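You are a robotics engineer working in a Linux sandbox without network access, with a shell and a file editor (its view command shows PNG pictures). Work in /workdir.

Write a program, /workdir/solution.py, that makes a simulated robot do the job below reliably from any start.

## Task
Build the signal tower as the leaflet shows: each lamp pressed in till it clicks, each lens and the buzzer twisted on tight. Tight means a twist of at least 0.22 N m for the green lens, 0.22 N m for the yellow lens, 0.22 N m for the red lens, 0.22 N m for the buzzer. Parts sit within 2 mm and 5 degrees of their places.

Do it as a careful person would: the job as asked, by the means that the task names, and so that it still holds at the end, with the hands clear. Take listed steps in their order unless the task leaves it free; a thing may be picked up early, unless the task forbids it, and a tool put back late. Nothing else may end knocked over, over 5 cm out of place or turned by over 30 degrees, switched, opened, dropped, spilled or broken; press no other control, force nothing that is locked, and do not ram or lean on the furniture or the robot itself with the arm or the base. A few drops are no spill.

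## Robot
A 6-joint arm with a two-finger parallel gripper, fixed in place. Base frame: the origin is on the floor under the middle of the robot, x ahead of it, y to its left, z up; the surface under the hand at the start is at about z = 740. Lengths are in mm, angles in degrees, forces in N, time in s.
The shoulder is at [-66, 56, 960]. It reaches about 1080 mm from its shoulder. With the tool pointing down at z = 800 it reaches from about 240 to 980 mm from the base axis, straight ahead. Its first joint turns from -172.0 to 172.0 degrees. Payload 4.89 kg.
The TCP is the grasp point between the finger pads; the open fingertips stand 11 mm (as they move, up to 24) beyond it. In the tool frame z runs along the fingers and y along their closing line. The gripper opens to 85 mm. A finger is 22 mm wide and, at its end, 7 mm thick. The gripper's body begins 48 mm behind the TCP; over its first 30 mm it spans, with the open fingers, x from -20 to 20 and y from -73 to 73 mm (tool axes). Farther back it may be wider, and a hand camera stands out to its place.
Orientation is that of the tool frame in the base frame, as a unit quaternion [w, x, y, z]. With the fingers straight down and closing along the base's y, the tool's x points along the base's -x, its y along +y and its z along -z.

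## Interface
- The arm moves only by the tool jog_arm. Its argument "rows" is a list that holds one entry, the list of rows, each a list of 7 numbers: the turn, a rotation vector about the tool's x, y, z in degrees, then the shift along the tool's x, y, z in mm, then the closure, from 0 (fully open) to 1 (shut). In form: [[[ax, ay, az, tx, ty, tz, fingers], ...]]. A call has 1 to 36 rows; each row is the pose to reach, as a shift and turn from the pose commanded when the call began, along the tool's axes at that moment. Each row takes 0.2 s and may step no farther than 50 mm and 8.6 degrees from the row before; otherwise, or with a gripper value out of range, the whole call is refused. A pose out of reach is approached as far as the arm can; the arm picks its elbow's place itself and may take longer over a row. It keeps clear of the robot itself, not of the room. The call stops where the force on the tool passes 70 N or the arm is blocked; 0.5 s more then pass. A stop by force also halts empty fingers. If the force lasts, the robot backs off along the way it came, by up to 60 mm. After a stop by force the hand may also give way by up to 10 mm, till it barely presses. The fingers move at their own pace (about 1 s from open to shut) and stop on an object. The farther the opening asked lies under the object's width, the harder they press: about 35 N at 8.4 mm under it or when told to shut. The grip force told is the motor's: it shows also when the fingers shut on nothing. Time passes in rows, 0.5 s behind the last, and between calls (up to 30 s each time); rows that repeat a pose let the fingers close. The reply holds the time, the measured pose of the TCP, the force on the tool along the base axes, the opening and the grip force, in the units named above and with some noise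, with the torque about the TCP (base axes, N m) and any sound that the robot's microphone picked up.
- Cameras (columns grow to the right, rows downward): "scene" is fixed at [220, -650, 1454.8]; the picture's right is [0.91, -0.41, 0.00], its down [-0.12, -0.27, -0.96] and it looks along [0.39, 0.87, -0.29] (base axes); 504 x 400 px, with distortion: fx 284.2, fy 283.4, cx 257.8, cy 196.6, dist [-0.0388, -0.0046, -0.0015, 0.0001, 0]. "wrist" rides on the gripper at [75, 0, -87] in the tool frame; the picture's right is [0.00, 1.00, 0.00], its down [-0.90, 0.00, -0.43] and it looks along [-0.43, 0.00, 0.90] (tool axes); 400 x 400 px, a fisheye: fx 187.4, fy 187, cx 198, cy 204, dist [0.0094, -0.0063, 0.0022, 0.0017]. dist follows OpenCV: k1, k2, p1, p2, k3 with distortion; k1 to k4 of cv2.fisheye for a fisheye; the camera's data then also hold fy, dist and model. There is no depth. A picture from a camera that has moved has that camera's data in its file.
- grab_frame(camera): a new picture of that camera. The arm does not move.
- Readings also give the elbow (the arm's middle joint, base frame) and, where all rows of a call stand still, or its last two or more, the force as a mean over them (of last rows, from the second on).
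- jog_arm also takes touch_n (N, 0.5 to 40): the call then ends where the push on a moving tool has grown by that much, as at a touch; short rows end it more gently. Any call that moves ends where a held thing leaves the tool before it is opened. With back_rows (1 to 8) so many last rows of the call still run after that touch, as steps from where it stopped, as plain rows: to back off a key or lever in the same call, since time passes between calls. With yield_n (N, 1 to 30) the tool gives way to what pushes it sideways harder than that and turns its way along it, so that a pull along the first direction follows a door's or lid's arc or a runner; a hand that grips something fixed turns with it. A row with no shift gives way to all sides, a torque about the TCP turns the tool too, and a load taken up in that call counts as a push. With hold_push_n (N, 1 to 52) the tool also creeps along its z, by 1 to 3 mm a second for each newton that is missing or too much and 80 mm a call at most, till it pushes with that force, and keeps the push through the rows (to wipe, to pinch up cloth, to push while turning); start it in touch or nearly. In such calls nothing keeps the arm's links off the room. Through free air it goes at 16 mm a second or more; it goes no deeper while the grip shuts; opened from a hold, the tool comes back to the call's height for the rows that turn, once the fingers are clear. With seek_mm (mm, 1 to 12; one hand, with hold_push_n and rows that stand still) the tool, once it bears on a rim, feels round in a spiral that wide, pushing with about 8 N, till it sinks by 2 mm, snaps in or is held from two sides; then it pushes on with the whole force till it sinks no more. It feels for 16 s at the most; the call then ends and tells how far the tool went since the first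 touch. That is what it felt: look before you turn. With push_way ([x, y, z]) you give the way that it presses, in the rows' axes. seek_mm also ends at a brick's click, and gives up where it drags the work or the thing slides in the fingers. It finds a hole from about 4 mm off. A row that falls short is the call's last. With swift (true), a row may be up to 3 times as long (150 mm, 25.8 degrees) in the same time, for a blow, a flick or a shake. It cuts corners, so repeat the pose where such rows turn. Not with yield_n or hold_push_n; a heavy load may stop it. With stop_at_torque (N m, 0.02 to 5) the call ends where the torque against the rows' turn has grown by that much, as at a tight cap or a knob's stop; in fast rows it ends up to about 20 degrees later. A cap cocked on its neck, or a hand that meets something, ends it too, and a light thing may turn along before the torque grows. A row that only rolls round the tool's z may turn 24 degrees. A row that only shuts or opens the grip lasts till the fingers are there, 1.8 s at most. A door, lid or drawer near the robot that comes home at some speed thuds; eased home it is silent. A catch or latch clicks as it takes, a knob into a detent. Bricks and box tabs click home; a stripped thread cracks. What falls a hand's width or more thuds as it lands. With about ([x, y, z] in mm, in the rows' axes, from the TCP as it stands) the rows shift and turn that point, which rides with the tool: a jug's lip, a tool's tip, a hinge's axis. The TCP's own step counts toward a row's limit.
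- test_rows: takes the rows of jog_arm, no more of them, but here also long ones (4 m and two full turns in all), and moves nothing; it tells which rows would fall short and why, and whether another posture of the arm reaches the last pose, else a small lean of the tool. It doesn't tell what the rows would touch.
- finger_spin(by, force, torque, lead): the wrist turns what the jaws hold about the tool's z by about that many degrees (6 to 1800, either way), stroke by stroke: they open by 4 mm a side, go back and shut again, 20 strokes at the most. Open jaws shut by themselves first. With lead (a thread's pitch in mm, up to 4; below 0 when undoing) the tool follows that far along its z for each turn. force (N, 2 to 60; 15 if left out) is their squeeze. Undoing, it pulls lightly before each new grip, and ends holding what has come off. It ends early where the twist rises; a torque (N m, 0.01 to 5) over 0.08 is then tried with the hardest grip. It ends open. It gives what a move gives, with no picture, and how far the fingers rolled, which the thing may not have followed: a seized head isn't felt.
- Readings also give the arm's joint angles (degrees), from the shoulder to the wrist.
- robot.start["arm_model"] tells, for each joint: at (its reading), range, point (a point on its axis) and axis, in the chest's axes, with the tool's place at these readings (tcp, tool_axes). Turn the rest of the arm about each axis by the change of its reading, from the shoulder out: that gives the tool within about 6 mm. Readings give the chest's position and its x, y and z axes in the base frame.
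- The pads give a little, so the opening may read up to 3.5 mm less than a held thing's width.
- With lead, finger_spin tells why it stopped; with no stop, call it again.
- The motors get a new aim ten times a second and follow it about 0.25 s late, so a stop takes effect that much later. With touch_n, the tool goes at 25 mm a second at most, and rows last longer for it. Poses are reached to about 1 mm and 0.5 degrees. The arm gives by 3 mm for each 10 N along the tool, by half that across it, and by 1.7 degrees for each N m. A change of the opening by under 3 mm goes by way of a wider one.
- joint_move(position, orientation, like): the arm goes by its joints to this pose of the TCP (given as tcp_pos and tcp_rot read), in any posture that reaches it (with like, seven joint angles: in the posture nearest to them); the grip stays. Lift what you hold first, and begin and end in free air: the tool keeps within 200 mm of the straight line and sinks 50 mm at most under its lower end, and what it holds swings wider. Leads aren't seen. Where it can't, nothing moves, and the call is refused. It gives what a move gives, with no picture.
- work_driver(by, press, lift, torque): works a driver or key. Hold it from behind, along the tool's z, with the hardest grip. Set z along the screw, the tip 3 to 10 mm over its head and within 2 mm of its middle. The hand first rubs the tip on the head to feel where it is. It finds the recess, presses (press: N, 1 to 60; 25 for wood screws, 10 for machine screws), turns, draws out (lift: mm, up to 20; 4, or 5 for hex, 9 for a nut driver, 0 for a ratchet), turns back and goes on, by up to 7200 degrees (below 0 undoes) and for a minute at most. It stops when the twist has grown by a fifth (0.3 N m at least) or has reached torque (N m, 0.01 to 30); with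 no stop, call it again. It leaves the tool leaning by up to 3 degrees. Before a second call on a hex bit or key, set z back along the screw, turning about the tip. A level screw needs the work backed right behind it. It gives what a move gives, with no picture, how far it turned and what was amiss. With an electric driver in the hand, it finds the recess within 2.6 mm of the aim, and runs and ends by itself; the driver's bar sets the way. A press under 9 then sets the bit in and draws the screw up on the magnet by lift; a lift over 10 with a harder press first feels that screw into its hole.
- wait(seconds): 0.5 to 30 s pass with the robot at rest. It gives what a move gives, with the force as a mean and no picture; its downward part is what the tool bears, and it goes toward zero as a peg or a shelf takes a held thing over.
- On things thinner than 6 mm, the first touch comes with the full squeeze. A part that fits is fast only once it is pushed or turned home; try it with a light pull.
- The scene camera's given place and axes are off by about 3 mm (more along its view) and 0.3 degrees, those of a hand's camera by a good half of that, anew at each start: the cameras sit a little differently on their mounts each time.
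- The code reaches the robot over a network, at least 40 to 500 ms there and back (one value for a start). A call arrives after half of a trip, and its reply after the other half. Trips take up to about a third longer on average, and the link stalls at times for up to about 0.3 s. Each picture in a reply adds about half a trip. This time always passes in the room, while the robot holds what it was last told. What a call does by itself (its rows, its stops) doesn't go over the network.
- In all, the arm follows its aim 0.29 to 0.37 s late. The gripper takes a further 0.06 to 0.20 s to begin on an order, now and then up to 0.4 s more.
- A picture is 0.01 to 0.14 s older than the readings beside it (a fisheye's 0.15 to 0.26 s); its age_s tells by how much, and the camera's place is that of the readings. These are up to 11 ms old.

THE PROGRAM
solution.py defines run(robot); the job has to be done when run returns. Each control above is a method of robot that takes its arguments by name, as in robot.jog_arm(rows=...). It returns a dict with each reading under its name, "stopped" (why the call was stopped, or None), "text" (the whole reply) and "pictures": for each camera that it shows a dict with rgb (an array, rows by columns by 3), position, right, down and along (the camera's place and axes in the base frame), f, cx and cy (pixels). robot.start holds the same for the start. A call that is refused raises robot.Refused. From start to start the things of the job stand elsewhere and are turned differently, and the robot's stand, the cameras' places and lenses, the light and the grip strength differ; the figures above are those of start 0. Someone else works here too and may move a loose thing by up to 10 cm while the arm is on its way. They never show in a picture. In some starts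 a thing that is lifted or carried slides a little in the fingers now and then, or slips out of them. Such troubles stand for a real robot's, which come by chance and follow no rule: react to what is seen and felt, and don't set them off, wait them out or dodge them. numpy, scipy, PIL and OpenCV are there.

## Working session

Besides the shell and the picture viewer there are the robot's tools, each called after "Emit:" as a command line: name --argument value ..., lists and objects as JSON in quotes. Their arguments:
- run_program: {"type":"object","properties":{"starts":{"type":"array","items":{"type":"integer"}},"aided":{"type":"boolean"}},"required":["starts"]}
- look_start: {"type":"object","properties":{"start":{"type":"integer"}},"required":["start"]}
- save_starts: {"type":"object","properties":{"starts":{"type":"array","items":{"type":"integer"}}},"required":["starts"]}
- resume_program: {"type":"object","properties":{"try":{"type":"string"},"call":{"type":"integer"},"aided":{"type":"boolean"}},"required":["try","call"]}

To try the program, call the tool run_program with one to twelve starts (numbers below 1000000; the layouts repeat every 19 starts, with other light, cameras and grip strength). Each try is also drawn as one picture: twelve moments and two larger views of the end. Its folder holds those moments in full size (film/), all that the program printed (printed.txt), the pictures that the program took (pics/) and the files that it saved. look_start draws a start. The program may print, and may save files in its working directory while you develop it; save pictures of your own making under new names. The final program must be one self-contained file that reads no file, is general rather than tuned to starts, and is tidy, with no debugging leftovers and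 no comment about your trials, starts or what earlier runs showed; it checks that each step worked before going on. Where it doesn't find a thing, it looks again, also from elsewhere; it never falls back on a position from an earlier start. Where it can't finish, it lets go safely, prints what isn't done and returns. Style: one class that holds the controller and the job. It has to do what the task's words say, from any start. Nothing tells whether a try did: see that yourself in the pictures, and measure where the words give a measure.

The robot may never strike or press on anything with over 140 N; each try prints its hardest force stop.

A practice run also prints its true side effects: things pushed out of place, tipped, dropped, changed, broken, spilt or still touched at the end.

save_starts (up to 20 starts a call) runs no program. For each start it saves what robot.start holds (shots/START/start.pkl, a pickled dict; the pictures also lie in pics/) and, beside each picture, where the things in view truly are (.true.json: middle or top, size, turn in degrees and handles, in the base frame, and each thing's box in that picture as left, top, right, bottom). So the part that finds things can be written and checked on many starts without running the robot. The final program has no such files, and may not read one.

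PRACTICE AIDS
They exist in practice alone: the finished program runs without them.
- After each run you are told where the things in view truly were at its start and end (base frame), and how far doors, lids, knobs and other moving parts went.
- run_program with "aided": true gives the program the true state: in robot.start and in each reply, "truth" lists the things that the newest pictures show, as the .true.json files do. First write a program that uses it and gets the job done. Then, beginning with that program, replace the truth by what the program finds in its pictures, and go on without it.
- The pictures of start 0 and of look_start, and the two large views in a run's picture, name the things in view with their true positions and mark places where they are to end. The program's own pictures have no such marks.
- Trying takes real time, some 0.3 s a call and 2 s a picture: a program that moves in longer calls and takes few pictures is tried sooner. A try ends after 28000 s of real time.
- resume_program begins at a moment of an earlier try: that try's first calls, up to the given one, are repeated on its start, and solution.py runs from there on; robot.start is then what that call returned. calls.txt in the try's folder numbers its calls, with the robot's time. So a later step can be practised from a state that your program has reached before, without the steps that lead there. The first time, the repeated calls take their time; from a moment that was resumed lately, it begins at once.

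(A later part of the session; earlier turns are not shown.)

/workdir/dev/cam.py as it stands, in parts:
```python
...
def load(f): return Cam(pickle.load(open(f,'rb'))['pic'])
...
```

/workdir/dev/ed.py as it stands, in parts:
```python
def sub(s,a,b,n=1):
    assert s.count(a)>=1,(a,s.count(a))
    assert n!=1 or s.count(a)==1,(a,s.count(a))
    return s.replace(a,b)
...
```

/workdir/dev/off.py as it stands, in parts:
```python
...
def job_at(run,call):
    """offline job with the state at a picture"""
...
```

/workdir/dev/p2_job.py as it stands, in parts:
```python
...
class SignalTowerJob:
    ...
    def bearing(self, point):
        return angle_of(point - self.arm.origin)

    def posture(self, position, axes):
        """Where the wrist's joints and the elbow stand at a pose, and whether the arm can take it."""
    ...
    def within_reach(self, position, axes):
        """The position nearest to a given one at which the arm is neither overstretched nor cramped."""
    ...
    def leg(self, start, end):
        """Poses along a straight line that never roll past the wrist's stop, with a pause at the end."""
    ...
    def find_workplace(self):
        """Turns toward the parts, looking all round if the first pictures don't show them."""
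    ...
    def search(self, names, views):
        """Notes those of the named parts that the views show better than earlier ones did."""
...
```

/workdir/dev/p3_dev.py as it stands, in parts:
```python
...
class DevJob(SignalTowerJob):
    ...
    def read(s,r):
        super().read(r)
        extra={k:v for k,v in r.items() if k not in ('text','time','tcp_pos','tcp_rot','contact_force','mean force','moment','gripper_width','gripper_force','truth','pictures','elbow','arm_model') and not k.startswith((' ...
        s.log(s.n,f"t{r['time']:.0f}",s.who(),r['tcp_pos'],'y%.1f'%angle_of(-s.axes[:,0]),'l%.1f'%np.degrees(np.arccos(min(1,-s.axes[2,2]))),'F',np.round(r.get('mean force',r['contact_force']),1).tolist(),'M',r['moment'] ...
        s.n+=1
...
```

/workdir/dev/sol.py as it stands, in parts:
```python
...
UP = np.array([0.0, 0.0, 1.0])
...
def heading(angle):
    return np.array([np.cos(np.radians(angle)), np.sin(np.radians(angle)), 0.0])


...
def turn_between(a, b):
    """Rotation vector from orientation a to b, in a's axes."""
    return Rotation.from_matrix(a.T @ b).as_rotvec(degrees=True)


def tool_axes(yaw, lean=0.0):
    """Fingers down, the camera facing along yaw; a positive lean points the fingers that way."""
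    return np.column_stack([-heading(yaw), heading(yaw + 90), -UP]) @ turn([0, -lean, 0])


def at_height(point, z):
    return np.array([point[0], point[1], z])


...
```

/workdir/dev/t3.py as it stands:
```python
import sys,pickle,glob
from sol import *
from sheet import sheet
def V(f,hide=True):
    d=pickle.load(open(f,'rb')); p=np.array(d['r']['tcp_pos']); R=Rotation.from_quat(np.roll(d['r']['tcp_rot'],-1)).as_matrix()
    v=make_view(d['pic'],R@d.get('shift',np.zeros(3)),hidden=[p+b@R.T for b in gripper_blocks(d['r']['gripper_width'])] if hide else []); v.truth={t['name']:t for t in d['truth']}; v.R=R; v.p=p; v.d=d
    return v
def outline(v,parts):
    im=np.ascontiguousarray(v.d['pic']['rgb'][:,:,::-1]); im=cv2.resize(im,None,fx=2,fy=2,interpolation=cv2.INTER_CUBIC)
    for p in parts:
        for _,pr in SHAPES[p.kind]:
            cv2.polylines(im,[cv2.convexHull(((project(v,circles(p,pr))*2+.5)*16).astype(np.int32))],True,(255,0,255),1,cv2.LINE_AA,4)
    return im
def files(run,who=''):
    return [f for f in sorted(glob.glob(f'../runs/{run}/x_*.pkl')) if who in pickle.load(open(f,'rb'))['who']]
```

```bash
cd /workdir/dev && sed -n 420,749p p2_job.py; cat p3_dev.py e11.py mk.sh lg.sh ed.py
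```

```text
        """The position over a low one at which the hand is above all loose parts."""
        return at_height(position, max(position[2] + 48, OVER_PARTS - (hand @ axes[2]).min()))

    def descent_clearance(self, position, axes, hand, parts):
        gap = self.clearance(position, axes, hand, parts)
        if gap > 0:
            for point in np.linspace(position, self.hover(position, axes, hand), 4)[1:]:
                gap = min(gap, self.clearance(point, axes, hand, parts))
        return gap

    def grasps(self, part, leans, parts):
        """The clear ways to take a part at the given leans, the best first."""
        opening, bearing = OPENING[part.kind], self.bearing(part.middle)
        hand, found = self.hand_points(opening, None), []
        for yaw in angle_of(part.axis) + np.array([0, 180]) if is_lying(part) else bearing + np.arange(-160, 150, 10):
            for lean in leans:
                axes = tool_axes(yaw, lean)
                position = self.grasp_position(part, axes)
                gap, slack = self.descent_clearance(position, axes, hand, parts), self.posture(position, axes).slack
                if gap > 3 and (slack > 10 or lean):
                    merit = min(gap, 16) + min(slack, 15) + 2 * heading(yaw) @ heading(bearing) - abs(lean) / 10
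                    found.append(SimpleNamespace(position=position, axes=axes, yaw=yaw, opening=opening, merit=merit))
        return sorted(found, key=lambda grasp: -grasp.merit)

    def straight_grasp(self, part):
        """The best grasp from straight above on an upright part, with the tower as high as it will be then, or None."""
        to_come = [self.place_of(name) for name in takewhile(lambda name: name != part.name, self.remaining())]
        found = self.grasps(part, [0], self.others(part.name) + to_come) if is_upright(part) else []
        return found[0] if found else None

    def can_be_righted(self, part):
        """Whether the hand can come at a lying part from its top end, as it must to stand it up."""
        return any(grasp.axes[:, 2] @ part.axis < 0 for grasp in self.grasps(part, [-50, 43], self.others(part.name)))

    def fetching_grasp(self, part):
        """The best grasp on a far, hemmed-in or fallen part that lets the hand put it down again, or None."""
        by_slant = {}
        for grasp in self.grasps(part, LEANS, self.others(part.name)):
            held = self.in_hand(part, grasp.position, grasp.axes)
            by_slant.setdefault(round(angle_of(held.axis[[2, 0]])), (grasp, held))
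        for upright in (True, False):
            for grasp, held in by_slant.values():
                if self.plan_set_down(held, upright):
                    return grasp
        return None

    def reach_for(self, part, grasp):
        """Brings the open fingers down round a part, checking on the way that it is still there."""
        tolerance, self.opening = 5 + 4 * abs(grasp.axes[2, 0]), grasp.opening
        self.travel(self.hover(grasp.position, grasp.axes, self.hand_points(self.opening, None)), grasp.axes)
        self.refit(part, self.look(), tolerance)
        if self.move(grasp.position, grasp.axes, touch_n=5):
            raise RuntimeError(f"the hand touched something on its way down to the {part.name}")
        self.settle(grasp.position, grasp.axes)
        self.refit(part, self.look(), tolerance)

    def pick(self, part, grasp):
        """Grips a part and, unless it sits in its place already, lifts it."""
        self.reach_for(part, grasp)
        self.set_fingers(0)
        if not self.grips(part):
            raise RuntimeError(f"the fingers didn't close on the {part.name}")
        del self.loose[part.name]
        self.held = self.in_hand(part, self.position, self.axes)
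        if not self.sits_in_place(part):
            self.move(self.hover(grasp.position, grasp.axes, self.hand_points(grasp.opening, None)), step=15)

    def check_hold(self):
        """Looks whether the held part has sagged or swung in the fingers, and if so notes how it hangs."""
        view, held = self.look(), self.held
        pinch = (fingertip(2 * RADIUS[held.kind]) - PINCH_DEPTH) * UP

        def agreement(pose):
            return match(make_part(pose.name, self.position + self.axes @ pose.middle, self.axes @ pose.axis),
                         [view], self.others())

        if agreement(held) < GOOD_MATCH:
            swings = [turn([0, angle, 0]) for angle in range(-90, 91, 10)]
            self.held = max((make_part(held.name, pinch + swing @ (held.middle + sag * UP - pinch), swing @ held.axis)
                             for sag in (0, 6, 12, 18) for swing in swings), key=agreement)
            if agreement(self.held) > agreement(held) + 0.2:
                raise RuntimeError(f"the {held.name} has slid in the fingers")
            self.held = held

    def let_go(self, opening=None):
        """Opens the fingers and lifts them clear of what they held."""
        held, self.held = self.held, None
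        self.set_fingers(opening or OPENING[held.kind])
        self.move(self.position + 58 * UP, step=12)

    @staticmethod
    def holding_pose(held, part, yaw):
        """The pose, facing along yaw, in which the hand has what it holds at a given place."""
        level = part.axis @ tool_axes(yaw)
        axes = tool_axes(yaw, angle_of(held.axis[[2, 0]]) - angle_of(level[[2, 0]]))
        return part.middle - axes @ held.middle, axes

    def free_places(self, name):
        """Places on the table, in easy reach, with room round them."""
        points = self.ground.grid[::8, ::8][self.ground.to_edge[::8, ::8] > 120]
        room = np.minimum(*self.distances(points, self.others(name)))
        to_tower = np.linalg.norm(points - self.centre, axis=1)
        radius = np.linalg.norm((points - self.arm.origin)[:, :2], axis=1)
        merit = np.minimum(room, 90) - to_tower / 10
        usable = (room > 50) & (to_tower > 125) & (to_tower < 450) & (radius > 450) & (radius < 820)
        chosen = []
        for point in points[usable][np.argsort(-merit[usable])]:
            if all(np.linalg.norm(point - other) > 80 for other in chosen):
                chosen.append(point)
        return chosen

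    def plan_set_down(self, held, upright):
        """Where and how to put a held part on the table, upright or on its side; None if the hand can't."""
        hand, parts = self.hand_points(OPENING[held.kind], None), self.others(held.name)
        for place in self.free_places(held.name):
            choices = []
            for yaw in self.bearing(place) + np.arange(-150, 151, 30):
                part = on_table(held.name, place, UP if upright else -np.copysign(1, held.axis[0]) * heading(yaw))
                position, axes = self.holding_pose(held, part, yaw)
                if axes[2, 2] > -0.52:
                    return None
                gap = self.descent_clearance(position, axes, hand, parts)
                if gap > 4 and (upright or self.can_be_righted(part)):
                    merit = min(gap, 16) - heading(yaw) @ self.axes[:, 0]
                    choices.append(SimpleNamespace(part=part, position=position, axes=axes, merit=merit))
            if choices and (not upright or self.straight_grasp(choices[0].part)):
                return max(choices, key=lambda choice: choice.merit)
        return None

    def set_down(self):
        """Puts the held part on a free place of the table: upright if the hand can lean so far, else on its side."""
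        plan = self.plan_set_down(self.held, True) or self.plan_set_down(self.held, False)
        if plan is None:
            raise RuntimeError(f"there is no room for the {self.held.name}")
        self.travel(self.hover(plan.position, plan.axes, self.hand_points(0, self.held)), plan.axes)
        touched = (self.move(plan.position + 14 * UP, plan.axes, touch_n=4)
                   or self.move(plan.position - 7 * UP, plan.axes, step=1.5, touch_n=3))
        if not touched or self.position[2] > plan.position[2] + 20:
            raise RuntimeError(f"the {self.held.name} doesn't come to rest on the table")
        self.let_go()
        self.loose[plan.part.name] = plan.part

    def pinches(self, part):
        """The clear ways to get the fingers round a part, be it askew or off its middle, the best first."""
        parts, points, found = self.others(part.name), surface(part), []
        for yaw, shift in product(angle_of(part.axis) + np.arange(0, 360, 15), (0, 8, -8)):
            offsets = points - part.middle - shift * heading(yaw)
            between = offsets[np.abs(offsets @ heading(yaw)) < 16] @ heading(yaw + 90)
            opening = np.ptp(between) + 9
            if opening <= FULL_OPENING:
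                hand = self.hand_points(opening, None)
                aim = shift * heading(yaw) + (between.min() + between.max()) / 2 * heading(yaw + 90)
                for lean in (0, 20, -20, 40):
                    axes = tool_axes(yaw, lean)
                    position = self.grasp_position(part, axes) + aim
                    gap = self.descent_clearance(position, axes, hand, parts)
                    askew = abs(np.sin(np.radians(2 * (yaw - angle_of(part.axis)))))
                    merit = min(gap, 8) - 5 * askew - abs(shift) / 8 - abs(lean) / 40
                    found.append(SimpleNamespace(position=position, axes=axes, opening=opening, gap=gap, merit=merit))
        return sorted((pinch for pinch in found if pinch.gap > 1), key=lambda pinch: -pinch.merit)

    def plan_drag(self, part, pinch):
        """The shift over the table that leaves a pinched part easiest to take; None if it can't be moved."""
        parts, points, hand = self.others(part.name), surface(part), self.hand_points(pinch.opening, None)

        def room(shift):
            return np.min(self.distances(points + shift, parts))

        def is_free(shift):
            return (room(shift) >= min(room(0), 5) and
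                    self.descent_clearance(pinch.position + shift, pinch.axes, hand, parts) >= min(pinch.gap, 5))

        def merit(shift):
            to_edge = on_grid(self.ground.grid, self.ground.to_edge, part.middle + shift)[0]
            return min(room(shift), 60) + min(to_edge, 120) + 8 * len(self.grasps(slid(part, shift), [0, 35, -35], parts))

        rays = [takewhile(is_free, np.arange(10, 101, 10)[:, None] * heading(angle)) for angle in range(0, 360, 20)]
        return max((shift for ray in rays for shift in list(ray)[3::2]), key=merit, default=None)

    def drag_clear(self, part):
        """Draws a part that lies against something over the table to where there is room round it."""
        for pinch in self.pinches(part)[:8]:
            shift = self.plan_drag(part, pinch)
            if shift is not None:
                self.reach_for(part, pinch)
                self.set_fingers(0)
                self.move(self.position + shift + UP, step=6, touch_n=8)
                self.loose[part.name] = slid(part, (self.position - pinch.position) * FLAT)
                return self.let_go(pinch.opening)
        raise RuntimeError(f"there is no way to grasp the {part.name}")

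    def fetch(self, part):
        """Moves a part to where it is easier to take, and turns a fallen one toward upright."""
        grasp = self.fetching_grasp(part)
        if grasp is None:
            return self.drag_clear(part)
        self.pick(part, grasp)
        self.set_down()

    def take(self, name):
        """Takes a part from straight above, fetching or righting it first if need be."""
        for _ in range(5):
            part = self.measure(name)
            grasp = self.straight_grasp(part)
            if grasp and (self.sits_in_place(part) or not is_on_tower(part)):
                return self.pick(part, grasp)
            self.fetch(part)
        raise RuntimeError(f"the {name} can't be brought to hand")

    # ------------------------------------------------------------ building

    def place_of(self, name):
        """A part as it sits in the finished tower."""
        seat = SEAT + STOREY * (STEPS.index(name) // 2)
        return make_part(name, at_height(self.centre, seat + WAIST[name.split()[-1]]))

    def sits_in_place(self, part):
        return np.linalg.norm(part.middle - self.place_of(part.name).middle) < 6

    def lower_onto(self, place):
        """Lowers the held part onto the tower, and feels for its seat if it stops short of it."""
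        home, axes = self.holding_pose(self.held, place, self.bearing(self.centre) + 20)
        if np.linalg.norm(self.position - home) > 25:
            self.travel(home + ((HEIGHT["lamp"] if place.kind == "lens" else SOCKET_DEPTH) + 22) * UP, axes)
        if place.kind == "lens":  # one that hangs askew would knock against its lamp
            self.check_hold()
        self.move(home + (SOCKET_DEPTH + 9) * UP, axes, touch_n=8)
        self.settle(at_height(home, self.position[2]), axes)
        self.move(at_height(self.position, home[2] - 5), step=1.5, touch_n=6)
        if self.position[2] > home[2] + 3 and "snap" not in self.heard:
            self.rest(5, hold_push_n=10, seek_mm=4)
        if self.position[2] > home[2] + 18:
            raise RuntimeError(f"the {place.name} doesn't go down to its seat")

    def press_in(self):
        """Presses the held lamp harder and harder till it has clicked."""
        for force in (10, 15, 22):
            if "snap" not in self.heard:
                self.rest(5, hold_push_n=force)
        if "snap" not in self.heard:
            raise RuntimeError(f"the {self.held.name} didn't click")

    def twist_by(self, angle, push):
        """Turns the hand clockwise, and moves it a little up or down toward the wanted push."""
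        goal = (self.position + 0.15 * (self.push - push) * UP, turn(-angle * UP) @ self.axes)
        self.jog(self.poses_between((self.position, self.axes), goal, 5, 3) + [goal] * 2)

    def twist_on(self):
        """Twists the held lens or buzzer to its stop, gently at the end, till the stop bears the torque."""
        self.rest(4, hold_push_n=6)
        start, turned, torques, tight = self.axes, 0.0, [], False
        while not tight and turned < TWIST_TRAVEL + 65 and len(torques) < 70:
            self.twist_by(np.clip(TWIST_TRAVEL - 3 - turned, 0.6, 14) if turned < TWIST_TRAVEL + 5 else 1.5, 6)
            turned = turn_between(start, self.axes)[2]
            torques.append(self.reply["moment"][2])
            # Weak fingers slip on the part before they reach the full margin.
            tight = torques[-1] > TIGHT or (turned > TWIST_TRAVEL + 10 and np.mean(torques[-4:]) > 0.8 * TIGHT)
        if not tight or turned < 0.7 * TWIST_TRAVEL:
            for _ in range(4):
                self.twist_by(-TWIST_TRAVEL / 3, 2)
            raise RuntimeError(f"the {self.held.name} " + ("jams early" if tight else "doesn't come tight"))

    def mount(self, name):
        place = self.place_of(name)
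        self.take(name)
        self.heard = ""
        self.lower_onto(place)
        if place.kind == "lamp":
            self.press_in()
        else:
            self.twist_on()
        self.let_go()
        self.refit(place, self.look(), 6)
        self.tower.append(place)

    def remaining(self):
        return list(STEPS[max(len(self.tower) - 1, 0):])

    def back_off(self):
        """Gets the hand empty and up in free air, without pulling hard on a part that sits fast."""
        if not self.held:
            self.set_fingers(min(FULL_OPENING, max(self.opening, self.reply["gripper_width"] + 15 * (self.opening == 0))))
        elif self.move(self.position + 12 * UP, step=2, touch_n=10 + max(self.push, 0)):
            self.let_go()
        self.move(self.position + 45 * UP, step=12)
        if self.held:
            self.set_down()

    def build(self):
        """Does whatever is left to do, from a fresh look at the table."""
        if self.centre is None:
            self.find_workplace()
        elif self.held or self.position[2] < TABLE + 300:
            self.back_off()
        self.survey(self.remaining() + ["base"] * (not self.tower))
        if not self.tower:
            if "base" not in self.loose:
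                raise RuntimeError("the base is nowhere to be seen")
            self.measure_base()
        for name in filter(self.loose.get, self.remaining()[1:]):
            if not self.straight_grasp(self.loose[name]):
                self.fetch(self.measure(name))
        for name in self.remaining():
            if name not in self.loose:
                raise RuntimeError(f"the {name} is nowhere to be seen")
            self.mount(name)

    def finish(self):
        """Leaves the hand empty and clear, and tells what has been done."""
        try:
            self.back_off()
        except self.troubles:
            if self.held:
                self.move(at_height(self.position, TABLE), step=3, touch_n=3)
                self.let_go()
        print("Not done: " + ", ".join(self.remaining()) if self.remaining() else "The signal tower is built.")

    def run(self):
        setbacks = []  # the height of the tower at each of them
        while self.remaining() and setbacks.count(len(self.tower)) < ATTEMPTS:
            try:
                self.build()
            except self.troubles as trouble:
                print(f"Setback: {trouble}.")
                setbacks.append(len(self.tower))
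        self.finish()


def run(robot):
    SignalTowerJob(robot).run()


import pickle, time, inspect
class DevJob(SignalTowerJob):
    def __init__(s, robot):
        s.logf=open('log.txt','w'); s.n=0; s.npic=0
        super().__init__(robot)
    def log(s,*a):
        print(*a,file=s.logf,flush=True)
    def who(s):
        skip={'read','jog','move','rest','who','look','run','build','log','<module>','<listcomp>'}
        f=inspect.currentframe(); out=[]
        while f:
            if f.f_code.co_name not in skip and f.f_code.co_name not in out and 'self' in f.f_locals and f.f_locals['self'] is s: out.append(f.f_code.co_name)
            f=f.f_back
        return '<'.join(out[:2])
    def read(s,r):
        super().read(r)
        extra={k:v for k,v in r.items() if k not in ('text','time','tcp_pos','tcp_rot','contact_force','mean force','moment','gripper_width','gripper_force','truth','pictures','elbow','arm_model') and not k.startswith(('joint','chest','stopped in')) and v}
        s.log(s.n,f"t{r['time']:.0f}",s.who(),r['tcp_pos'],'y%.1f'%angle_of(-s.axes[:,0]),'l%.1f'%np.degrees(np.arccos(min(1,-s.axes[2,2]))),'F',np.round(r.get('mean force',r['contact_force']),1).tolist(),'M',r['moment'][2],'w',r['gripper_width'],r['gripper_force'],str(extra)[:200] if extra else '')
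        s.n+=1
    def look(s):
        real=s.robot; got={}
        def grab(camera):
            got.update(real.grab_frame(camera=camera)); return got
        s.robot=SimpleNamespace(grab_frame=grab)
        try: v=super().look()
        finally: s.robot=real
        s.truth={t['name']:t for t in got.get('truth',[])}
        pickle.dump(dict(pic=got['pictures']['wrist'],r={k:x for k,x in s.reply.items() if k!='pictures'},truth=got.get('truth',[]),shift=s.camera_shift,held=s.held,others=s.others(),who=s.who()),open(f'x_{s.n:03d}.pkl','wb'))
        note=''
        if s.held and s.held.name in s.truth:
            t=s.truth[s.held.name]; c=s.held.foot+HEIGHT[s.held.kind]/2*s.held.axis
            note=f"HELD {s.held.name} true-est {((np.array(t['centre'])-s.position)@s.axes-c).round(1)} tilt {t['tilt']} est {np.degrees(np.arccos(min(1,(s.axes@s.held.axis)[2]))):.1f}"
        s.log(s.n,'PIC',s.who(),note); s.n+=1
        return v
    def err(s,p):
        t=s.truth.get(p.name)
        return ((p.foot+HEIGHT[p.kind]/2*p.axis-t['centre']).round(1),t['tilt']) if t else ''
    def refit(s,part,view,tolerance=20,least=.6):
        try: q=super().refit(part,view,tolerance,least); tag='  FIT'
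        except RuntimeError: q=fit(part,[view],s.others(part.name)); tag='  NOFIT'; raise
        finally: s.log(tag,part.name,q.middle.round(1),'' if is_upright(q) else q.axis.round(2),'d %.1f'%np.linalg.norm(q.middle-part.middle),'m %.2f'%q.match,*s.err(q))
        return q
    def travel(s,position,axes):
        super().travel(position,axes)
        if s.held and 'truth' in s.reply: s.look()
    def survey(s,names):
        t=time.time(); super().survey(names)
        for p in s.loose.values(): s.log('  SURVEY',p.name,p.middle.round(),p.axis.round(2),'m %.2f'%p.match,*s.err(p))
        if len(s.loose)<len(names): print('missing',[n for n in names if n not in s.loose])
    def measure_base(s):
        super().measure_base(); s.log('  BASE',s.centre.round(2),s.camera_shift.round(2))
    def set_down(s):
        s.log('  SETDOWN',s.held.name); super().set_down()
    def build(s):
        if s.n>1: print('  @',s.n)
        super().build()

def run(robot):
    import traceback
    t=time.process_time()
    try: DevJob(robot).run()
    except Exception as e:
        f=traceback.extract_tb(e.__traceback__)[-1]; print('CRASH',repr(e)[:200],f.name,f.line); open('tb.txt','w').write(traceback.format_exc())
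    print('cpu %.0f'%(time.process_time()-t))

class DropJob(DevJob):
    dropped=()
    def lower_onto(s,place):
        if place.name not in s.dropped:
            s.dropped+=(place.name,)
            rng=np.random.default_rng(int(abs(s.position[0])*10))
            home,axes=s.holding_pose(s.held,place,s.bearing(s.centre)+20)
            goal=home+((HEIGHT["lamp"] if place.kind=="lens" else SOCKET_DEPTH)+22)*UP
            got=[]; jog=s.jog
            s.jog=lambda poses,**k:got.extend(poses)
            try: SignalTowerJob.travel(s,goal,axes)
            except RuntimeError: pass
            del s.jog
            n=int(rng.integers(2,len(got)-3))
            s.jog(got[:n]); s.held=None; s.opening=OPENING[place.kind]; s.jog(got[n:n+2])
            print('drop',place.name,s.n,'dist %.0f h %.0f'%(np.linalg.norm((s.position-home)[:2]),s.position[2]-TABLE))
            raise RuntimeError('')
        super().lower_onto(place)
    def survey(s,names):
        super().survey(names)
        odd=[f"{p.name} {'lying' if is_lying(p) else 'tower' if is_on_tower(p) else 'head'}" for p in s.loose.values() if not is_upright(p) or is_on_tower(p)]
        if odd: print('  ',*odd)
DevJob=DropJob
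cd /workdir/dev; cat p1_vision.py p2_job.py > sol.py; cat sol.py "$@" > ../solution.py; python3 -m py_compile ../solution.py
awk -v a=$2 -v b=$3 '/^[0-9]/{n=$1} n>=a&&n<=b' /workdir/runs/$1/log.txt | sed -E "s/'stopped': .stopped in row ([0-9]+): (.{28})[^}]*/\1 \2/" | cut -c1-${4:-150}
def sub(s,a,b,n=1):
    assert s.count(a)>=1,(a,s.count(a))
    assert n!=1 or s.count(a)==1,(a,s.count(a))
    return s.replace(a,b)
def cut(s,a,b,new):
    i=s.index(a); j=s.index(b,i); return s[:i]+new+s[j:]
```

```bash
cd /workdir/dev && sh lg.sh 024_start17 76 100 260
```

```text
76 PIC look_down_on<measure 
  FIT green lamp [ 494.7 -128.8  749. ] [ 0.22 -0.97  0.  ] d 0.0 m 0.94 [-1.6 -0.9  0. ] 90
77 t207 travel<reach_for [497.9, -137.1, 839.3] y-76.7 l43.0 F [-0.2, -0.2, 0.0] M 0.0 w 36.4 0.0 
78 PIC reach_for<pick 
  FIT green lamp [ 494.8 -128.8  749. ] [ 0.24 -0.97  0.  ] d 0.1 m 0.95 [-1.6 -1.   0. ] 90
79 t212 reach_for<pick [497.9, -138.4, 767.4] y-77.4 l43.0 F [-0.2, -0.1, 0.2] M 0.05 w 36.4 0.1 
80 t213 settle<reach_for [496.0, -137.0, 767.3] y-77.4 l43.0 F [-0.3, 0.3, 0.1] M 0.01 w 36.4 0.0 
81 t215 settle<reach_for [496.4, -138.1, 767.3] y-77.4 l43.0 F [0.1, -0.1, 0.2] M -0.02 w 36.4 0.0 
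82 t217 settle<reach_for [496.0, -136.9, 767.4] y-77.4 l43.0 F [0.0, -0.0, 0.0] M 0.01 w 36.4 0.0 
83 t218 settle<reach_for [497.0, -137.5, 768.5] y-77.4 l43.0 F [-0.2, -0.2, -0.2] M -0.02 w 36.4 0.0 
84 PIC reach_for<pick 
  FIT green lamp [ 494.6 -128.5  749. ] [ 0.24 -0.97  0.  ] d 0.3 m 0.94 [-1.9 -0.7  0. ] 90
85 t221 set_fingers<pick [497.0, -137.5, 768.5] y-77.4 l43.0 F [-0.1, 0.1, 0.0] M 0.01 w 17.6 30.6 
86 t224 pick<fetch [495.9, -136.4, 838.1] y-77.4 l43.0 F [-0.6, 0.0, 0.3] M 0.0 w 17.6 30.5 
  SETDOWN green lamp
87 t230 travel<set_down [476.5, -123.7, 848.6] y-16.2 l47.0 F [-0.0, 0.1, 1.0] M 0.02 w 17.6 30.5 
88 PIC set_down<fetch HELD green lamp true-est [1.3 0.1 0.9] tilt 0 est 0.0
89 t233 set_down<fetch [477.6, -122.2, 803.6] y-16.2 l47.0 F [-0.3, -0.3, 0.4] M -0.01 w 17.6 31.3 {'out of reach, approached as far as the arm can': "row 3 (row 3: the arm would meet the robot's body; short by 15.0 mm and 0.0 degrees)"}
90 t235 set_down<fetch [477.4, -122.3, 802.3] y-16.2 l47.0 F [0.2, 0.0, -0.3] M 0.01 w 17.6 31.4 {'out of reach, approached as far as the arm can': "row 2 (row 2: the arm would meet the robot's body; short by 3.0 mm and 0.0 degrees)"}
91 t237 back_off [476.0, -122.3, 814.7] y-16.2 l47.0 F [-0.0, -0.1, -0.1] M -0.02 w 17.6 30.5 
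92 t240 back_off [476.9, -120.7, 861.5] y-16.2 l47.0 F [-0.1, 0.1, -0.0] M -0.03 w 17.6 30.4 
  SETDOWN green lamp
93 t242 travel<set_down [475.0, -123.1, 847.9] y-16.6 l47.0 F [0.1, 0.1, 0.1] M -0.02 w 17.6 31.4 
94 PIC set_down<back_off HELD green lamp true-est [ 0.3 -0.1  0.9] tilt 0 est 0.1
95 t244 set_down<back_off [474.8, -123.0, 840.2] y-16.6 l47.0 F [0.4, -0.6, 0.4] M -0.03 w 17.6 30.5 {'out of reach, approached as far as the arm can': "row 1 (row 1: the arm would meet the robot's body; short by 13.0 mm and 0.0 degrees)"}
96 t250 set_down<back_off [475.4, -122.0, 807.0] y-16.6 l47.0 F [-0.2, 0.8, 0.2] M 0.0 w 17.6 30.5 {'out of reach, approached as far as the arm can': "row 25 (row 25: the arm would meet the robot's body; short by 3.0 mm and 0.0 degrees)"}
97 t251 set_down<back_off [475.4, -122.0, 807.0] y-16.6 l47.0 F [-0.9, -0.8, 0.3] M 0.01 w 17.6 30.9 {'out of reach, approached as far as the arm can': "row 1 (row 1: the arm would meet the robot's body; short by 20.0 mm and 0.0 degrees)"}
98 t254 back_off [477.1, -122.7, 817.7] y-16.6 l47.0 F [0.1, -0.3, -0.1] M 0.0 w 17.6 30.8 
99 t256 back_off [475.8, -123.1, 861.6] y-16.6 l47.0 F [0.1, -0.1, -0.3] M 0.02 w 17.6 31.0 
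  SETDOWN green lamp
100 t259 travel<set_down [476.4, -122.6, 849.2] y-16.1 l47.0 F [0.1, -0.0, -0.2] M 0.04 w 17.6 31.0 
```

```bash
cd /workdir/dev && grep -l test_rows *.py; grep -n test_rows e*.py | head; grep -rh "test_rows" ../runs/*/calls.txt | head -3 | cut -c1-300; cat off.py; cat e10.py; ls ../runs | head -80 | tr '\n' ' '
```

```text
from t3 import *
import os,time
def job_at(run,call):
    """offline job with the state at a picture"""
    start=pickle.load(open('../shots/%d/start.pkl'%(int(run.split('start')[1])%19),'rb'))
    j=SignalTowerJob(SimpleNamespace(start=start,Refused=KeyError))
    fs=[f for f in files(run,'survey') if int(f[-7:-4])<=call]
    k=len(fs)-1
    while k and int(fs[k][-7:-4])-int(fs[k-1][-7:-4])<=3: k-=1
    fs=fs[k:]
    vs=[V(f) for f in fs]; v=V(f'../runs/{run}/x_{call:03d}.pkl'); d=v.d
    j.read(d['r']); j.held=d['held']; j.camera_shift=d['shift']
    j.tower=[p for p in d['others'] if p.kind=='base' or p.foot[2]>810]; j.loose={p.name:p for p in d['others'] if not(p.kind=='base' or p.foot[2]>810)}
    j.centre=j.tower[0].foot; g=table_grid(j.centre,660); j.map_ground(g,bare_table(vs,g)); j.v=v; j.vs=vs
    return j
def groundim(j):
    g=j.ground; im=np.full(g.to_low.shape+(3,),255,np.uint8); im[g.to_edge<0]=(200,255,200); im[g.to_low<0]=(0,160,255); im[g.to_tall<0]=(90,90,90)
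    for p in j.others(): cv2.circle(im,tuple(((p.middle-g.grid[0,0])[[1,0]]/CELL).astype(int).tolist()),int(RADIUS[p.kind]/CELL),(255,0,0),-1)
    return np.ascontiguousarray(im[::-1,::-1])

def run(robot):
    j=DevJob(robot); j.find_workplace(); j.survey(list(STEPS)+['base']); j.measure_base()
    rng=np.random.default_rng(int(abs(robot.start['tcp_pos'][0])*10))
    b=j.bearing(j.centre)
    for i,name in enumerate(STEPS):
        try:
            lean=-55 if name=='buzzer' else -30
            plan=lambda p:(j.grasps(p,[lean],j.others(p.name)) or j.grasps(p,[0,15,25,35],j.others(p.name)) or [None])[0]
            if not plan(j.loose[name]) or not j.pick(name,plan): continue
            place=j.free_places(name)[0]
            ax=tool_axes(j.bearing(place)+rng.uniform(-40,40),rng.choice([40,75]) if name=='buzzer' else rng.uniform(30,60))
            j.travel(at_height(place,TABLE+130),ax)
            j.held=None; j.set_fingers(85); j.rest(10); j.loose[name]=on_table(name,place,heading(0))
        except RuntimeError as e: print(name,e); j.held=None; j.back_off()
    j.survey(list(STEPS))
    for name in STEPS:
        t=j.truth.get(name)
        if not t: continue
        print(name,t['centre'],t['tilt'],'|',(j.loose[name].middle.round(),j.loose[name].axis.round(1),round(float(j.loose[name].match),2)) if name in j.loose else None)
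    T=dict(j.truth)
    for name in STEPS:
        if name in T:
            try: j.look_down_on(j.loose.get(name) or on_table(name,T[name]['centre']),b)
            except RuntimeError as e: print(e)
002_start2 003_start2 004_start2 005_start2 006_start2 007_start2 008_start19 008_start20 008_start22 008_start34 009_start2 010_start1 010_start15 010_start2 011_start15 013_start2 014_start2 015_start0 015_start1 015_start15 015_start2 016_start2 017_start0 017_start1 017_start15 017_start3 017_start4 017_start5 017_start6 017_start7 017_start8 017_start9 018_start2 018_start6 018_start8 019_start3 019_start7 019_start9 020_start10 020_start11 020_start12 020_start13 020_start14 020_start16 020_start17 020_start18 021_start10 021_start17 021_start18 021_start4 022_start10 022_start11 022_start17 022_start18 023_start10 023_start11 023_start12 023_start17 024_start11 024_start12 024_start17 
```

```bash
cd /workdir/runs && grep -c "out of reach" */log.txt | grep -v ':0'; grep -h "out of reach" */log.txt | sed -E 's/.*row [0-9]+: ([^;]*);.*/\1/' | sort | uniq -c
```

```text
010_start15/log.txt:7
015_start0/log.txt:1
017_start0/log.txt:1
017_start3/log.txt:1
017_start8/log.txt:1
018_start8/log.txt:2
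021_start10/log.txt:6
024_start17/log.txt:23
      6 joint 3 at its end (1 is at the shoulder)
      5 the arm can't take that pose from this posture
     31 the arm would meet the robot's body
```

```bash
cd /workdir/runs && grep "out of reach" */log.txt | cut -c1-230 | awk 'NR<=21 || NR%4==0'; cd ../dev; cat > /tmp/q.py <<'E'
import sys; sys.path.insert(0,'/workdir/dev')
from off import *
j=job_at('024_start17',88)
print(j.reply['joint angles'], j.reply['elbow'], j.arm.origin, j.arm.upper, j.arm.fore, j.arm.side, j.arm.wrist, j.arm.tool)
for z in (848,803,770):
    p=j.posture(at_height(j.position,z),j.axes); print(z,[w.round() for w in p.wrist],p.elbow.round(),p.slack,p.cramped, np.linalg.norm(p.wrist[0]-j.arm.origin))
E
python3 /tmp/q.py; ls ../runs/024_start17/film
```

```text
010_start15/log.txt:3 t9 back_off [54.2, -32.2, 1182.6] y-148.3 l25.8 F [-0.5, -0.1, -0.3] M -0.02 w 85.2 0.1 {'out of reach, approached as far as the arm can': "row 3 (row 3: the arm can't take that pose from this posture; short 
010_start15/log.txt:5 t12 back_off [54.2, -26.7, 1193.6] y-148.0 l27.0 F [-0.9, 0.6, -0.2] M 0.01 w 85.2 0.0 {'out of reach, approached as far as the arm can': "row 2 (row 2: the arm can't take that pose from this posture; short b
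010_start15/log.txt:7 t15 back_off [56.0, -20.4, 1217.6] y-148.3 l28.8 F [-0.4, 0.0, 1.0] M -0.01 w 85.2 0.0 {'out of reach, approached as far as the arm can': "row 3 (row 3: the arm can't take that pose from this posture; short b
010_start15/log.txt:9 t17 back_off [55.6, -19.7, 1223.6] y-148.3 l28.9 F [0.3, -0.2, 1.1] M -0.02 w 85.2 0.1 {'out of reach, approached as far as the arm can': "row 1 (row 1: the arm can't take that pose from this posture; short b
010_start15/log.txt:11 t20 back_off [55.7, -19.7, 1223.6] y-148.3 l29.0 F [-0.4, -0.7, 0.6] M 0.01 w 85.2 0.1 {'out of reach, approached as far as the arm can': "row 1 (row 1: the arm would meet the robot's body; short by 11.0 mm 
010_start15/log.txt:13 t22 back_off [55.7, -19.7, 1223.6] y-148.3 l29.0 F [-0.4, -0.1, -0.1] M 0.01 w 85.2 0.1 {'out of reach, approached as far as the arm can': "row 1 (row 1: the arm can't take that pose from this posture; short
010_start15/log.txt:14 t23  [55.7, -19.7, 1223.6] y-148.3 l29.0 F [0.4, 0.2, -0.5] M 0.01 w 85.2 0.0 {'out of reach, approached as far as the arm can': "row 1 (row 1: the arm would meet the robot's body; short by 21.0 mm and 0.0 d
015_start0/log.txt:3 t5 find_workplace [202.5, 430.9, 1138.1] y65.0 l14.1 F [0.5, -0.4, -0.4] M -0.01 w 85.2 0.1 {'out of reach, approached as far as the arm can': "row 4 (row 4: the arm would meet the robot's body; short by 0.0 m
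017_start0/log.txt:3 t5 find_workplace [202.8, 431.0, 1138.6] y64.9 l14.2 F [0.5, -0.4, -0.4] M -0.01 w 85.2 0.1 {'out of reach, approached as far as the arm can': "row 4 (row 4: the arm would meet the robot's body; short by 0.0 m
017_start3/log.txt:4 t7 find_workplace [254.0, 409.0, 1138.5] y59.4 l15.9 F [-0.3, 1.0, 0.4] M 0.0 w 85.5 0.0 {'out of reach, approached as far as the arm can': "row 4 (row 4: the arm would meet the robot's body; short by 0.0 mm a
017_start8/log.txt:3 t6 find_workplace [264.8, 404.7, 1138.8] y58.5 l17.1 F [0.4, -0.4, 0.5] M -0.01 w 85.2 0.1 {'out of reach, approached as far as the arm can': "row 4 (row 4: the arm would meet the robot's body; short by 0.0 mm
018_start8/log.txt:3 t6 find_workplace [264.8, 404.7, 1138.8] y58.5 l17.1 F [0.4, -0.4, 0.5] M -0.01 w 85.2 0.1 {'out of reach, approached as far as the arm can': "row 4 (row 4: the arm would meet the robot's body; short by 0.0 mm
018_start8/log.txt:117 t305 travel<survey [297.4, 351.5, 1103.8] y54.7 l24.7 F [0.0, 1.2, 0.9] M 0.03 w 85.3 0.0 {'out of reach, approached as far as the arm can': "row 3 (row 3: the arm would meet the robot's body; short by 10.0 
021_start10/log.txt:375 t739 back_off [704.6, 350.4, 967.1] y42.8 l34.8 F [1.0, -0.6, 0.2] M 0.04 w 18.1 21.3 {'out of reach, approached as far as the arm can': 'row 1 (row 1: joint 3 at its end (1 is at the shoulder); short by 11
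021_start10/log.txt:377 t742 back_off [702.6, 348.9, 977.6] y42.4 l34.6 F [0.1, -0.1, 0.1] M -0.01 w 18.1 22.0 {'out of reach, approached as far as the arm can': 'row 1 (row 1: joint 3 at its end (1 is at the shoulder); short by 1
021_start10/log.txt:378 t745 back_off [700.7, 348.2, 987.2] y42.6 l34.2 F [0.2, -0.1, 0.0] M 0.01 w 18.1 21.8 {'out of reach, approached as far as the arm can': 'row 6 (row 6: joint 3 at its end (1 is at the shoulder); short by 3.
021_start10/log.txt:379 t746 back_off [698.3, 348.2, 997.8] y42.7 l33.8 F [0.6, 0.0, 0.3] M 0.02 w 18.1 21.8 {'out of reach, approached as far as the arm can': 'row 2 (row 2: joint 3 at its end (1 is at the shoulder); short by 12.
021_start10/log.txt:380 t748 back_off<finish [697.4, 346.8, 1005.1] y42.6 l33.5 F [0.4, 0.6, -0.8] M 0.01 w 18.1 22.0 {'out of reach, approached as far as the arm can': 'row 5 (row 5: joint 3 at its end (1 is at the shoulder); sho
021_start10/log.txt:381 t748 back_off<finish [696.5, 346.0, 1010.1] y42.7 l33.3 F [0.0, 0.1, -0.3] M 0.0 w 18.1 20.9 {'out of reach, approached as far as the arm can': 'row 1 (row 1: joint 3 at its end (1 is at the shoulder); shor
024_start17/log.txt:89 t233 set_down<fetch [477.6, -122.2, 803.6] y-16.2 l47.0 F [-0.3, -0.3, 0.4] M -0.01 w 17.6 31.3 {'out of reach, approached as far as the arm can': "row 3 (row 3: the arm would meet the robot's body; short by
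024_start17/log.txt:90 t235 set_down<fetch [477.4, -122.3, 802.3] y-16.2 l47.0 F [0.2, 0.0, -0.3] M 0.01 w 17.6 31.4 {'out of reach, approached as far as the arm can': "row 2 (row 2: the arm would meet the robot's body; short by 3
024_start17/log.txt:97 t251 set_down<back_off [475.4, -122.0, 807.0] y-16.6 l47.0 F [-0.9, -0.8, 0.3] M 0.01 w 17.6 30.9 {'out of reach, approached as far as the arm can': "row 1 (row 1: the arm would meet the robot's body; short 
024_start17/log.txt:108 t273 set_down<back_off [475.3, -122.2, 845.5] y-16.3 l47.0 F [0.0, 0.2, 0.6] M -0.02 w 17.6 30.6 {'out of reach, approached as far as the arm can': "row 1 (row 1: the arm would meet the robot's body; short 
024_start17/log.txt:116 t294 set_down<back_off [477.4, -121.1, 803.6] y-16.3 l47.0 F [0.4, -0.4, 0.0] M 0.0 w 17.6 30.6 {'out of reach, approached as far as the arm can': "row 2 (row 2: the arm would meet the robot's body; short b
024_start17/log.txt:124 t310 back_off [475.1, -121.7, 828.0] y-16.3 l46.9 F [-0.6, -0.3, 0.2] M 0.03 w 17.6 30.6 {'out of reach, approached as far as the arm can': "row 1 (row 1: the arm would meet the robot's body; short by 5.0 m
024_start17/log.txt:128 t315 travel<set_down [474.8, -121.6, 829.7] y-16.3 l46.9 F [0.0, 0.7, -0.3] M 0.0 w 17.6 31.7 {'out of reach, approached as far as the arm can': "row 1 (row 1: the arm would meet the robot's body; short by 
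[-48.1, 28.2, 0.0, 159.8, 230.4, 67.3, -23.0] [197.1, -145.1, 1335.9] [ 60.    0.  960.1] 425.0251425388642 392.02123621564294 134.04924 99.93026 241.99999999999997
848 [array([ 157., -109.,  946.]), array([257., -19., 946.]), array([ 306.,  -74., 1013.])] [ 195. -151. 1334.] 670.4659774060542 False 146.5804013484529
803 [array([ 157., -109.,  901.]), array([257., -19., 901.]), array([306., -74., 968.])] [ 260. -224. 1261.] 659.5563618527859 False 157.4900169017212
770 [array([ 157., -109.,  868.]), array([257., -19., 868.]), array([306., -74., 935.])] [ 292. -260. 1203.] 644.3912723791852 False 172.65510637532196
00_0s.png
01_31s.png
02_50s.png
03_66s.png
04_88s.png
05_111s.png
06_140s.png
07_171s.png
08_207s.png
09_242s.png
10_286s.png
11_322s.png
```

View /workdir/runs/024_start17/film/09_242s.png

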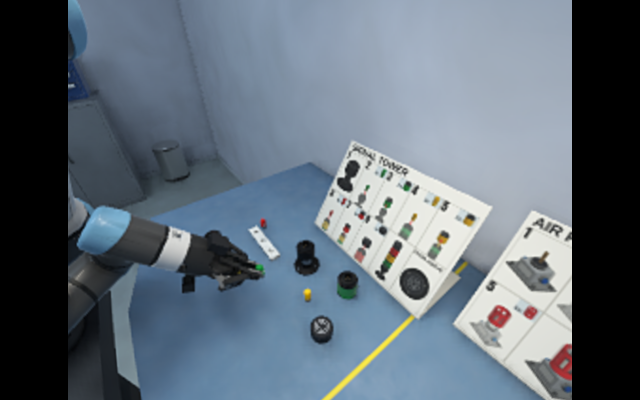

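```bash
cd /workdir/dev && cat > e12.py <<'E'

def run(robot):
    j=DevJob(robot); j.find_workplace()
    rng=np.random.default_rng(1); out=[]
    b0=j.bearing(j.centre); shown=0
    while len(out)<500:
        b=b0+rng.uniform(-45,45); r=rng.uniform(300,700) if rng.random()<.8 else rng.uniform(700,1000)
        pos=at_height(j.arm.origin+r*heading(b),rng.uniform(755,900)); ax=tool_axes(b+rng.uniform(-180,180),rng.uniform(-57,57))
        p=j.posture(pos,ax)
        if not p.possible: continue
        if np.linalg.norm((p.wrist[0]-j.arm.origin)[:2])>300 and rng.random()<.8: continue
        top=(j.within_reach(at_height(pos,1000),ax),ax)
        a=j.leg((j.position,j.axes),top); poses=a[::3][-24:]+[top,(pos+50*UP,ax),(pos,ax)]
        if not all(j.posture(*q).possible for q in a+j.leg(top,(pos,ax))): continue
        rows=[np.r_[turn_between(j.axes,x),(q-j.position)@j.axes,0].tolist() for q,x in poses]
        try: t=robot.test_rows(rows=[rows])
        except robot.Refused as e:
            if shown<3: print('REF',e); shown+=1
            t={'text':'refused'}
        out.append((pos,ax,len(rows),t['text'],[w-j.arm.origin for w in p.wrist],p.elbow-j.arm.origin))
        if len(out)<3: print({k:str(v)[:200] for k,v in t.items()})
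    pickle.dump(out,open('tests.pkl','wb'))
E
sh mk.sh p3_dev.py e12.py
```

```text
(no output)
```

Emit:
run_program --starts '[17,8]' --aided true

```text
start 17: the program ran to its end; ended at 202 s after 503 calls; force stops 0; side effects: none; picture: runs/025_start17/film.png
truly, at the start (base frame, mm): green lamp middle [631.0, -319.0, 758.0], turned 148.0 degrees; green lens middle [663.0, -246.0, 769.0], turned -171.0 degrees; yellow lamp middle [569.0, -206.0, 758.0], turned -139.0 degrees; yellow lens middle [474.0, -17.0, 769.0], turned -37.0 degrees; red lamp middle [602.0, 100.0, 758.0], turned 49.0 degrees; red lens middle [445.0, 111.0, 769.0], turned -33.0 degrees; buzzer middle [548.0, -291.0, 754.0], turned 177.0 degrees; signal tower leaflet middle [838.0, -199.0, 873.0], turned -91.0 degrees
truly, at the end (base frame, mm): green lamp middle [631.0, -319.0, 758.0], turned 148.0 degrees; green lens middle [663.0, -246.0, 769.0], turned -171.0 degrees; yellow lamp middle [569.0, -206.0, 758.0], turned -139.0 degrees; yellow lens middle [474.0, -17.0, 769.0], turned -37.0 degrees; red lamp middle [602.0, 100.0, 758.0], turned 49.0 degrees; red lens middle [445.0, 111.0, 769.0], turned -33.0 degrees; buzzer middle [548.0, -291.0, 754.0], turned 177.0 degrees
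{'stopped': 'None', 'text': 'every row is in reach', 'every row is in reach': '', 'truth': "[{'name': 'green lamp', 'centre': [631.0, -319.0, 758.0], 'size': [18.0, 18.0, 37.0], 'yaw': 148.0, 'tilt': 0, 'foot_top_z': [740.0, 777.0]}, {'name': 'green lens', 'centre': [663.0, -246.0, 769.0], '", 'pictures': '{}'}
{'stopped': 'None', 'text': 'every row is in reach', 'every row is in reach': '', 'truth': "[{'name': 'green lamp', 'centre': [631.0, -319.0, 758.0], 'size': [18.0, 18.0, 37.0], 'yaw': 148.0, 'tilt': 0, 'foot_top_z': [740.0, 777.0]}, {'name': 'green lens', 'centre': [663.0, -246.0, 769.0], '", 'pictures': '{}'}

start 8: the program ran to its end; ended at 242 s after 503 calls; force stops 0; side effects: none; picture: runs/025_start8/film.png
truly, at the start (base frame, mm): green lamp middle [500.0, 493.0, 758.0], turned 10.0 degrees; green lens middle [270.0, 542.0, 769.0], turned -114.0 degrees; yellow lamp middle [186.0, 691.0, 758.0], turned 97.0 degrees; yellow lens middle [345.0, 700.0, 769.0], turned 62.0 degrees; red lamp middle [371.0, 459.0, 758.0], turned 138.0 degrees; red lens middle [350.0, 317.0, 769.0], turned 82.0 degrees; buzzer middle [615.0, 292.0, 754.0], turned -96.0 degrees; dirty element middle [716.0, 214.0, 754.0], turned 135.0 degrees
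truly, at the end (base frame, mm): green lamp middle [500.0, 493.0, 758.0], turned 10.0 degrees; green lens middle [270.0, 542.0, 769.0], turned -114.0 degrees; yellow lamp middle [186.0, 691.0, 758.0], turned 97.0 degrees; yellow lens middle [345.0, 700.0, 769.0], turned 62.0 degrees; red lamp middle [371.0, 459.0, 758.0], turned 138.0 degrees; red lens middle [350.0, 317.0, 769.0], turned 82.0 degrees; buzzer middle [615.0, 292.0, 754.0], turned -96.0 degrees
{'stopped': 'None', 'text': 'every row is in reach', 'every row is in reach': '', 'truth': "[{'name': 'green lamp', 'centre': [500.0, 493.0, 758.0], 'size': [18.0, 18.0, 37.0], 'yaw': 10.0, 'tilt': 0, 'foot_top_z': [740.0, 777.0]}, {'name': 'green lens', 'centre': [270.0, 542.0, 769.0], 'siz", 'pictures': '{}'}
{'stopped': 'None', 'text': 'every row is in reach', 'every row is in reach': '', 'truth': "[{'name': 'green lamp', 'centre': [500.0, 493.0, 758.0], 'size': [18.0, 18.0, 37.0], 'yaw': 10.0, 'tilt': 0, 'foot_top_z': [740.0, 777.0]}, {'name': 'green lens', 'centre': [270.0, 542.0, 769.0], 'siz", 'pictures': '{}'}
```

```bash
cd /workdir/dev && cat > /tmp/q.py <<'E'
import pickle,numpy as np,re,collections,cv2
im=np.full((500,1000,3),255,np.uint8)
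for k,run in enumerate(('025_start17','025_start8')):
    o=pickle.load(open(f'/workdir/runs/{run}/tests.pkl','rb'))
    print(collections.Counter(re.sub(r'[-\d.]+','#',t[3])[:90] for t in o).most_common(6))
    for pos,ax,n,t,w,e in o:
        ok='every' in t; last=bool(re.search(rf'row {n}\b',t)) or bool(re.search(rf'to {n}\b',t))
        r=np.linalg.norm(w[0][:2])
        cv2.circle(im,(int(k*500+r),int(250-w[0][2])),2,(0,160,0) if ok else (0,0,255) if last else (255,150,0),-1)
    for x in range(0,500,50): cv2.line(im,(k*500+x,245),(k*500+x,255),0)
    print([t[3][:300] for t in o if 'every' not in t[3]][:3])
cv2.imwrite('/workdir/view/a.png',im)
E
python3 /tmp/q.py
```

```text
[('every row is in reach', 493), ('would fall short: row #, #, #, # (row #: joint # at its end (# is at the shoulder); short ', 6), ('would fall short: row #, #, # (row #: joint # at its end (# is at the shoulder); short by ', 1)]
['would fall short: row 10, 11, 12, 13 (row 10: joint 6 at its end (1 is at the shoulder); short by 5.0 mm and 30.0 degrees; another posture of the arm reaches the last pose)', 'would fall short: row 9, 10, 11, 12 (row 9: joint 6 at its end (1 is at the shoulder); short by 7.0 mm and 35.0 degrees; another posture of the arm reaches the last pose)', 'would fall short: row 10, 11, 12 (row 10: joint 6 at its end (1 is at the shoulder); short by 3.0 mm and 31.0 degrees; another posture of the arm reaches the last pose)']
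[('every row is in reach', 495), ('would fall short: row #, #, #, # (row #: joint # at its end (# is at the shoulder); short ', 2), ('would fall short: row #, #, #, #, # (row #: joint # at its end (# is at the shoulder); sho', 1), ('would fall short: row # (row #: joint # at its end (# is at the shoulder); short by # mm a', 1), ('would fall short: row #, #, # (row #: joint # at its end (# is at the shoulder); short by ', 1)]
['would fall short: row 9, 10, 11, 12, 13 (row 9: joint 6 at its end (1 is at the shoulder); short by 9.0 mm and 44.0 degrees; another posture of the arm reaches the last pose)', 'would fall short: row 10 (row 10: joint 3 at its end (1 is at the shoulder); short by 12.0 mm and 0.0 degrees; another posture of the arm reaches the last pose)', 'would fall short: row 10, 11, 12, 13 (row 10: joint 6 at its end (1 is at the shoulder); short by 4.0 mm and 37.0 degrees; another posture of the arm reaches the last pose)']
```

```bash
cd /workdir/dev && cat > /tmp/q.py <<'E'
import pickle,numpy as np,re,collections,cv2
for k,run in enumerate(('025_start17','025_start8')):
    o=pickle.load(open(f'/workdir/runs/{run}/tests.pkl','rb'))
    l=[(round(np.linalg.norm(w[0][:2])),round(w[0][2]),t[:5]) for pos,ax,n,t,w,e in o if np.linalg.norm(w[0][:2])<165 and w[0][2]<0]
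    print(sorted(l))
E
python3 /tmp/q.py; grep -h "" ../runs/024_start17/calls.txt | sed -n 88,92p | cut -c1-200
```

```text
[]
[]
88 230.1 s grab_frame
89 233.2 s jog_arm
90 234.6 s jog_arm
91 237.3 s jog_arm
92 239.5 s jog_arm
```

```bash
cd /workdir/dev && cat > /tmp/q.py <<'E'
import pickle,numpy as np,re,collections,cv2
l=[]
for k,run in enumerate(('025_start17','025_start8')):
    o=pickle.load(open(f'/workdir/runs/{run}/tests.pkl','rb'))
    l+=[(round(np.linalg.norm(w[0][:2])),round(w[0][2]),t[:1]) for pos,ax,n,t,w,e in o if np.linalg.norm(w[0][:2])<260 and w[0][2]<30]
print(sorted(l))
E
python3 /tmp/q.py
python3 - <<'E'
import sys; sys.path.insert(0,'/workdir/dev')
from ed import *
s=open('/workdir/dev/e12.py').read()
s=sub(s,"if np.linalg.norm((p.wrist[0]-j.arm.origin)[:2])>300 and rng.random()<.8: continue","if np.linalg.norm((p.wrist[0]-j.arm.origin)[:2])>250 or p.wrist[0][2]>990: continue")
s=sub(s,"len(out)<500","len(out)<250")
s=sub(s,"        if len(out)<3: print({k:str(v)[:200] for k,v in t.items()})\n","")
s=sub(s,"at_height(pos,1000)","at_height(pos,900)")
s=sub(s,"        if not all(j.posture(*q).possible for q in a+j.leg(top,(pos,ax))): continue\n","")
open('/workdir/dev/e12.py','w').write(s)
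E
sh mk.sh p3_dev.py e12.py
```

```text
[(150, 29, 'e'), (174, 17, 'e'), (174, 17, 'e'), (178, 14, 'e'), (178, 14, 'e'), (178, 26, 'e'), (178, 26, 'e'), (214, 15, 'e'), (237, 12, 'e'), (247, 27, 'e'), (247, 27, 'e'), (248, 4, 'e'), (254, -80, 'e'), (257, 0, 'e'), (257, 0, 'e'), (259, -91, 'e'), (259, -90, 'e'), (259, 28, 'e')]
```

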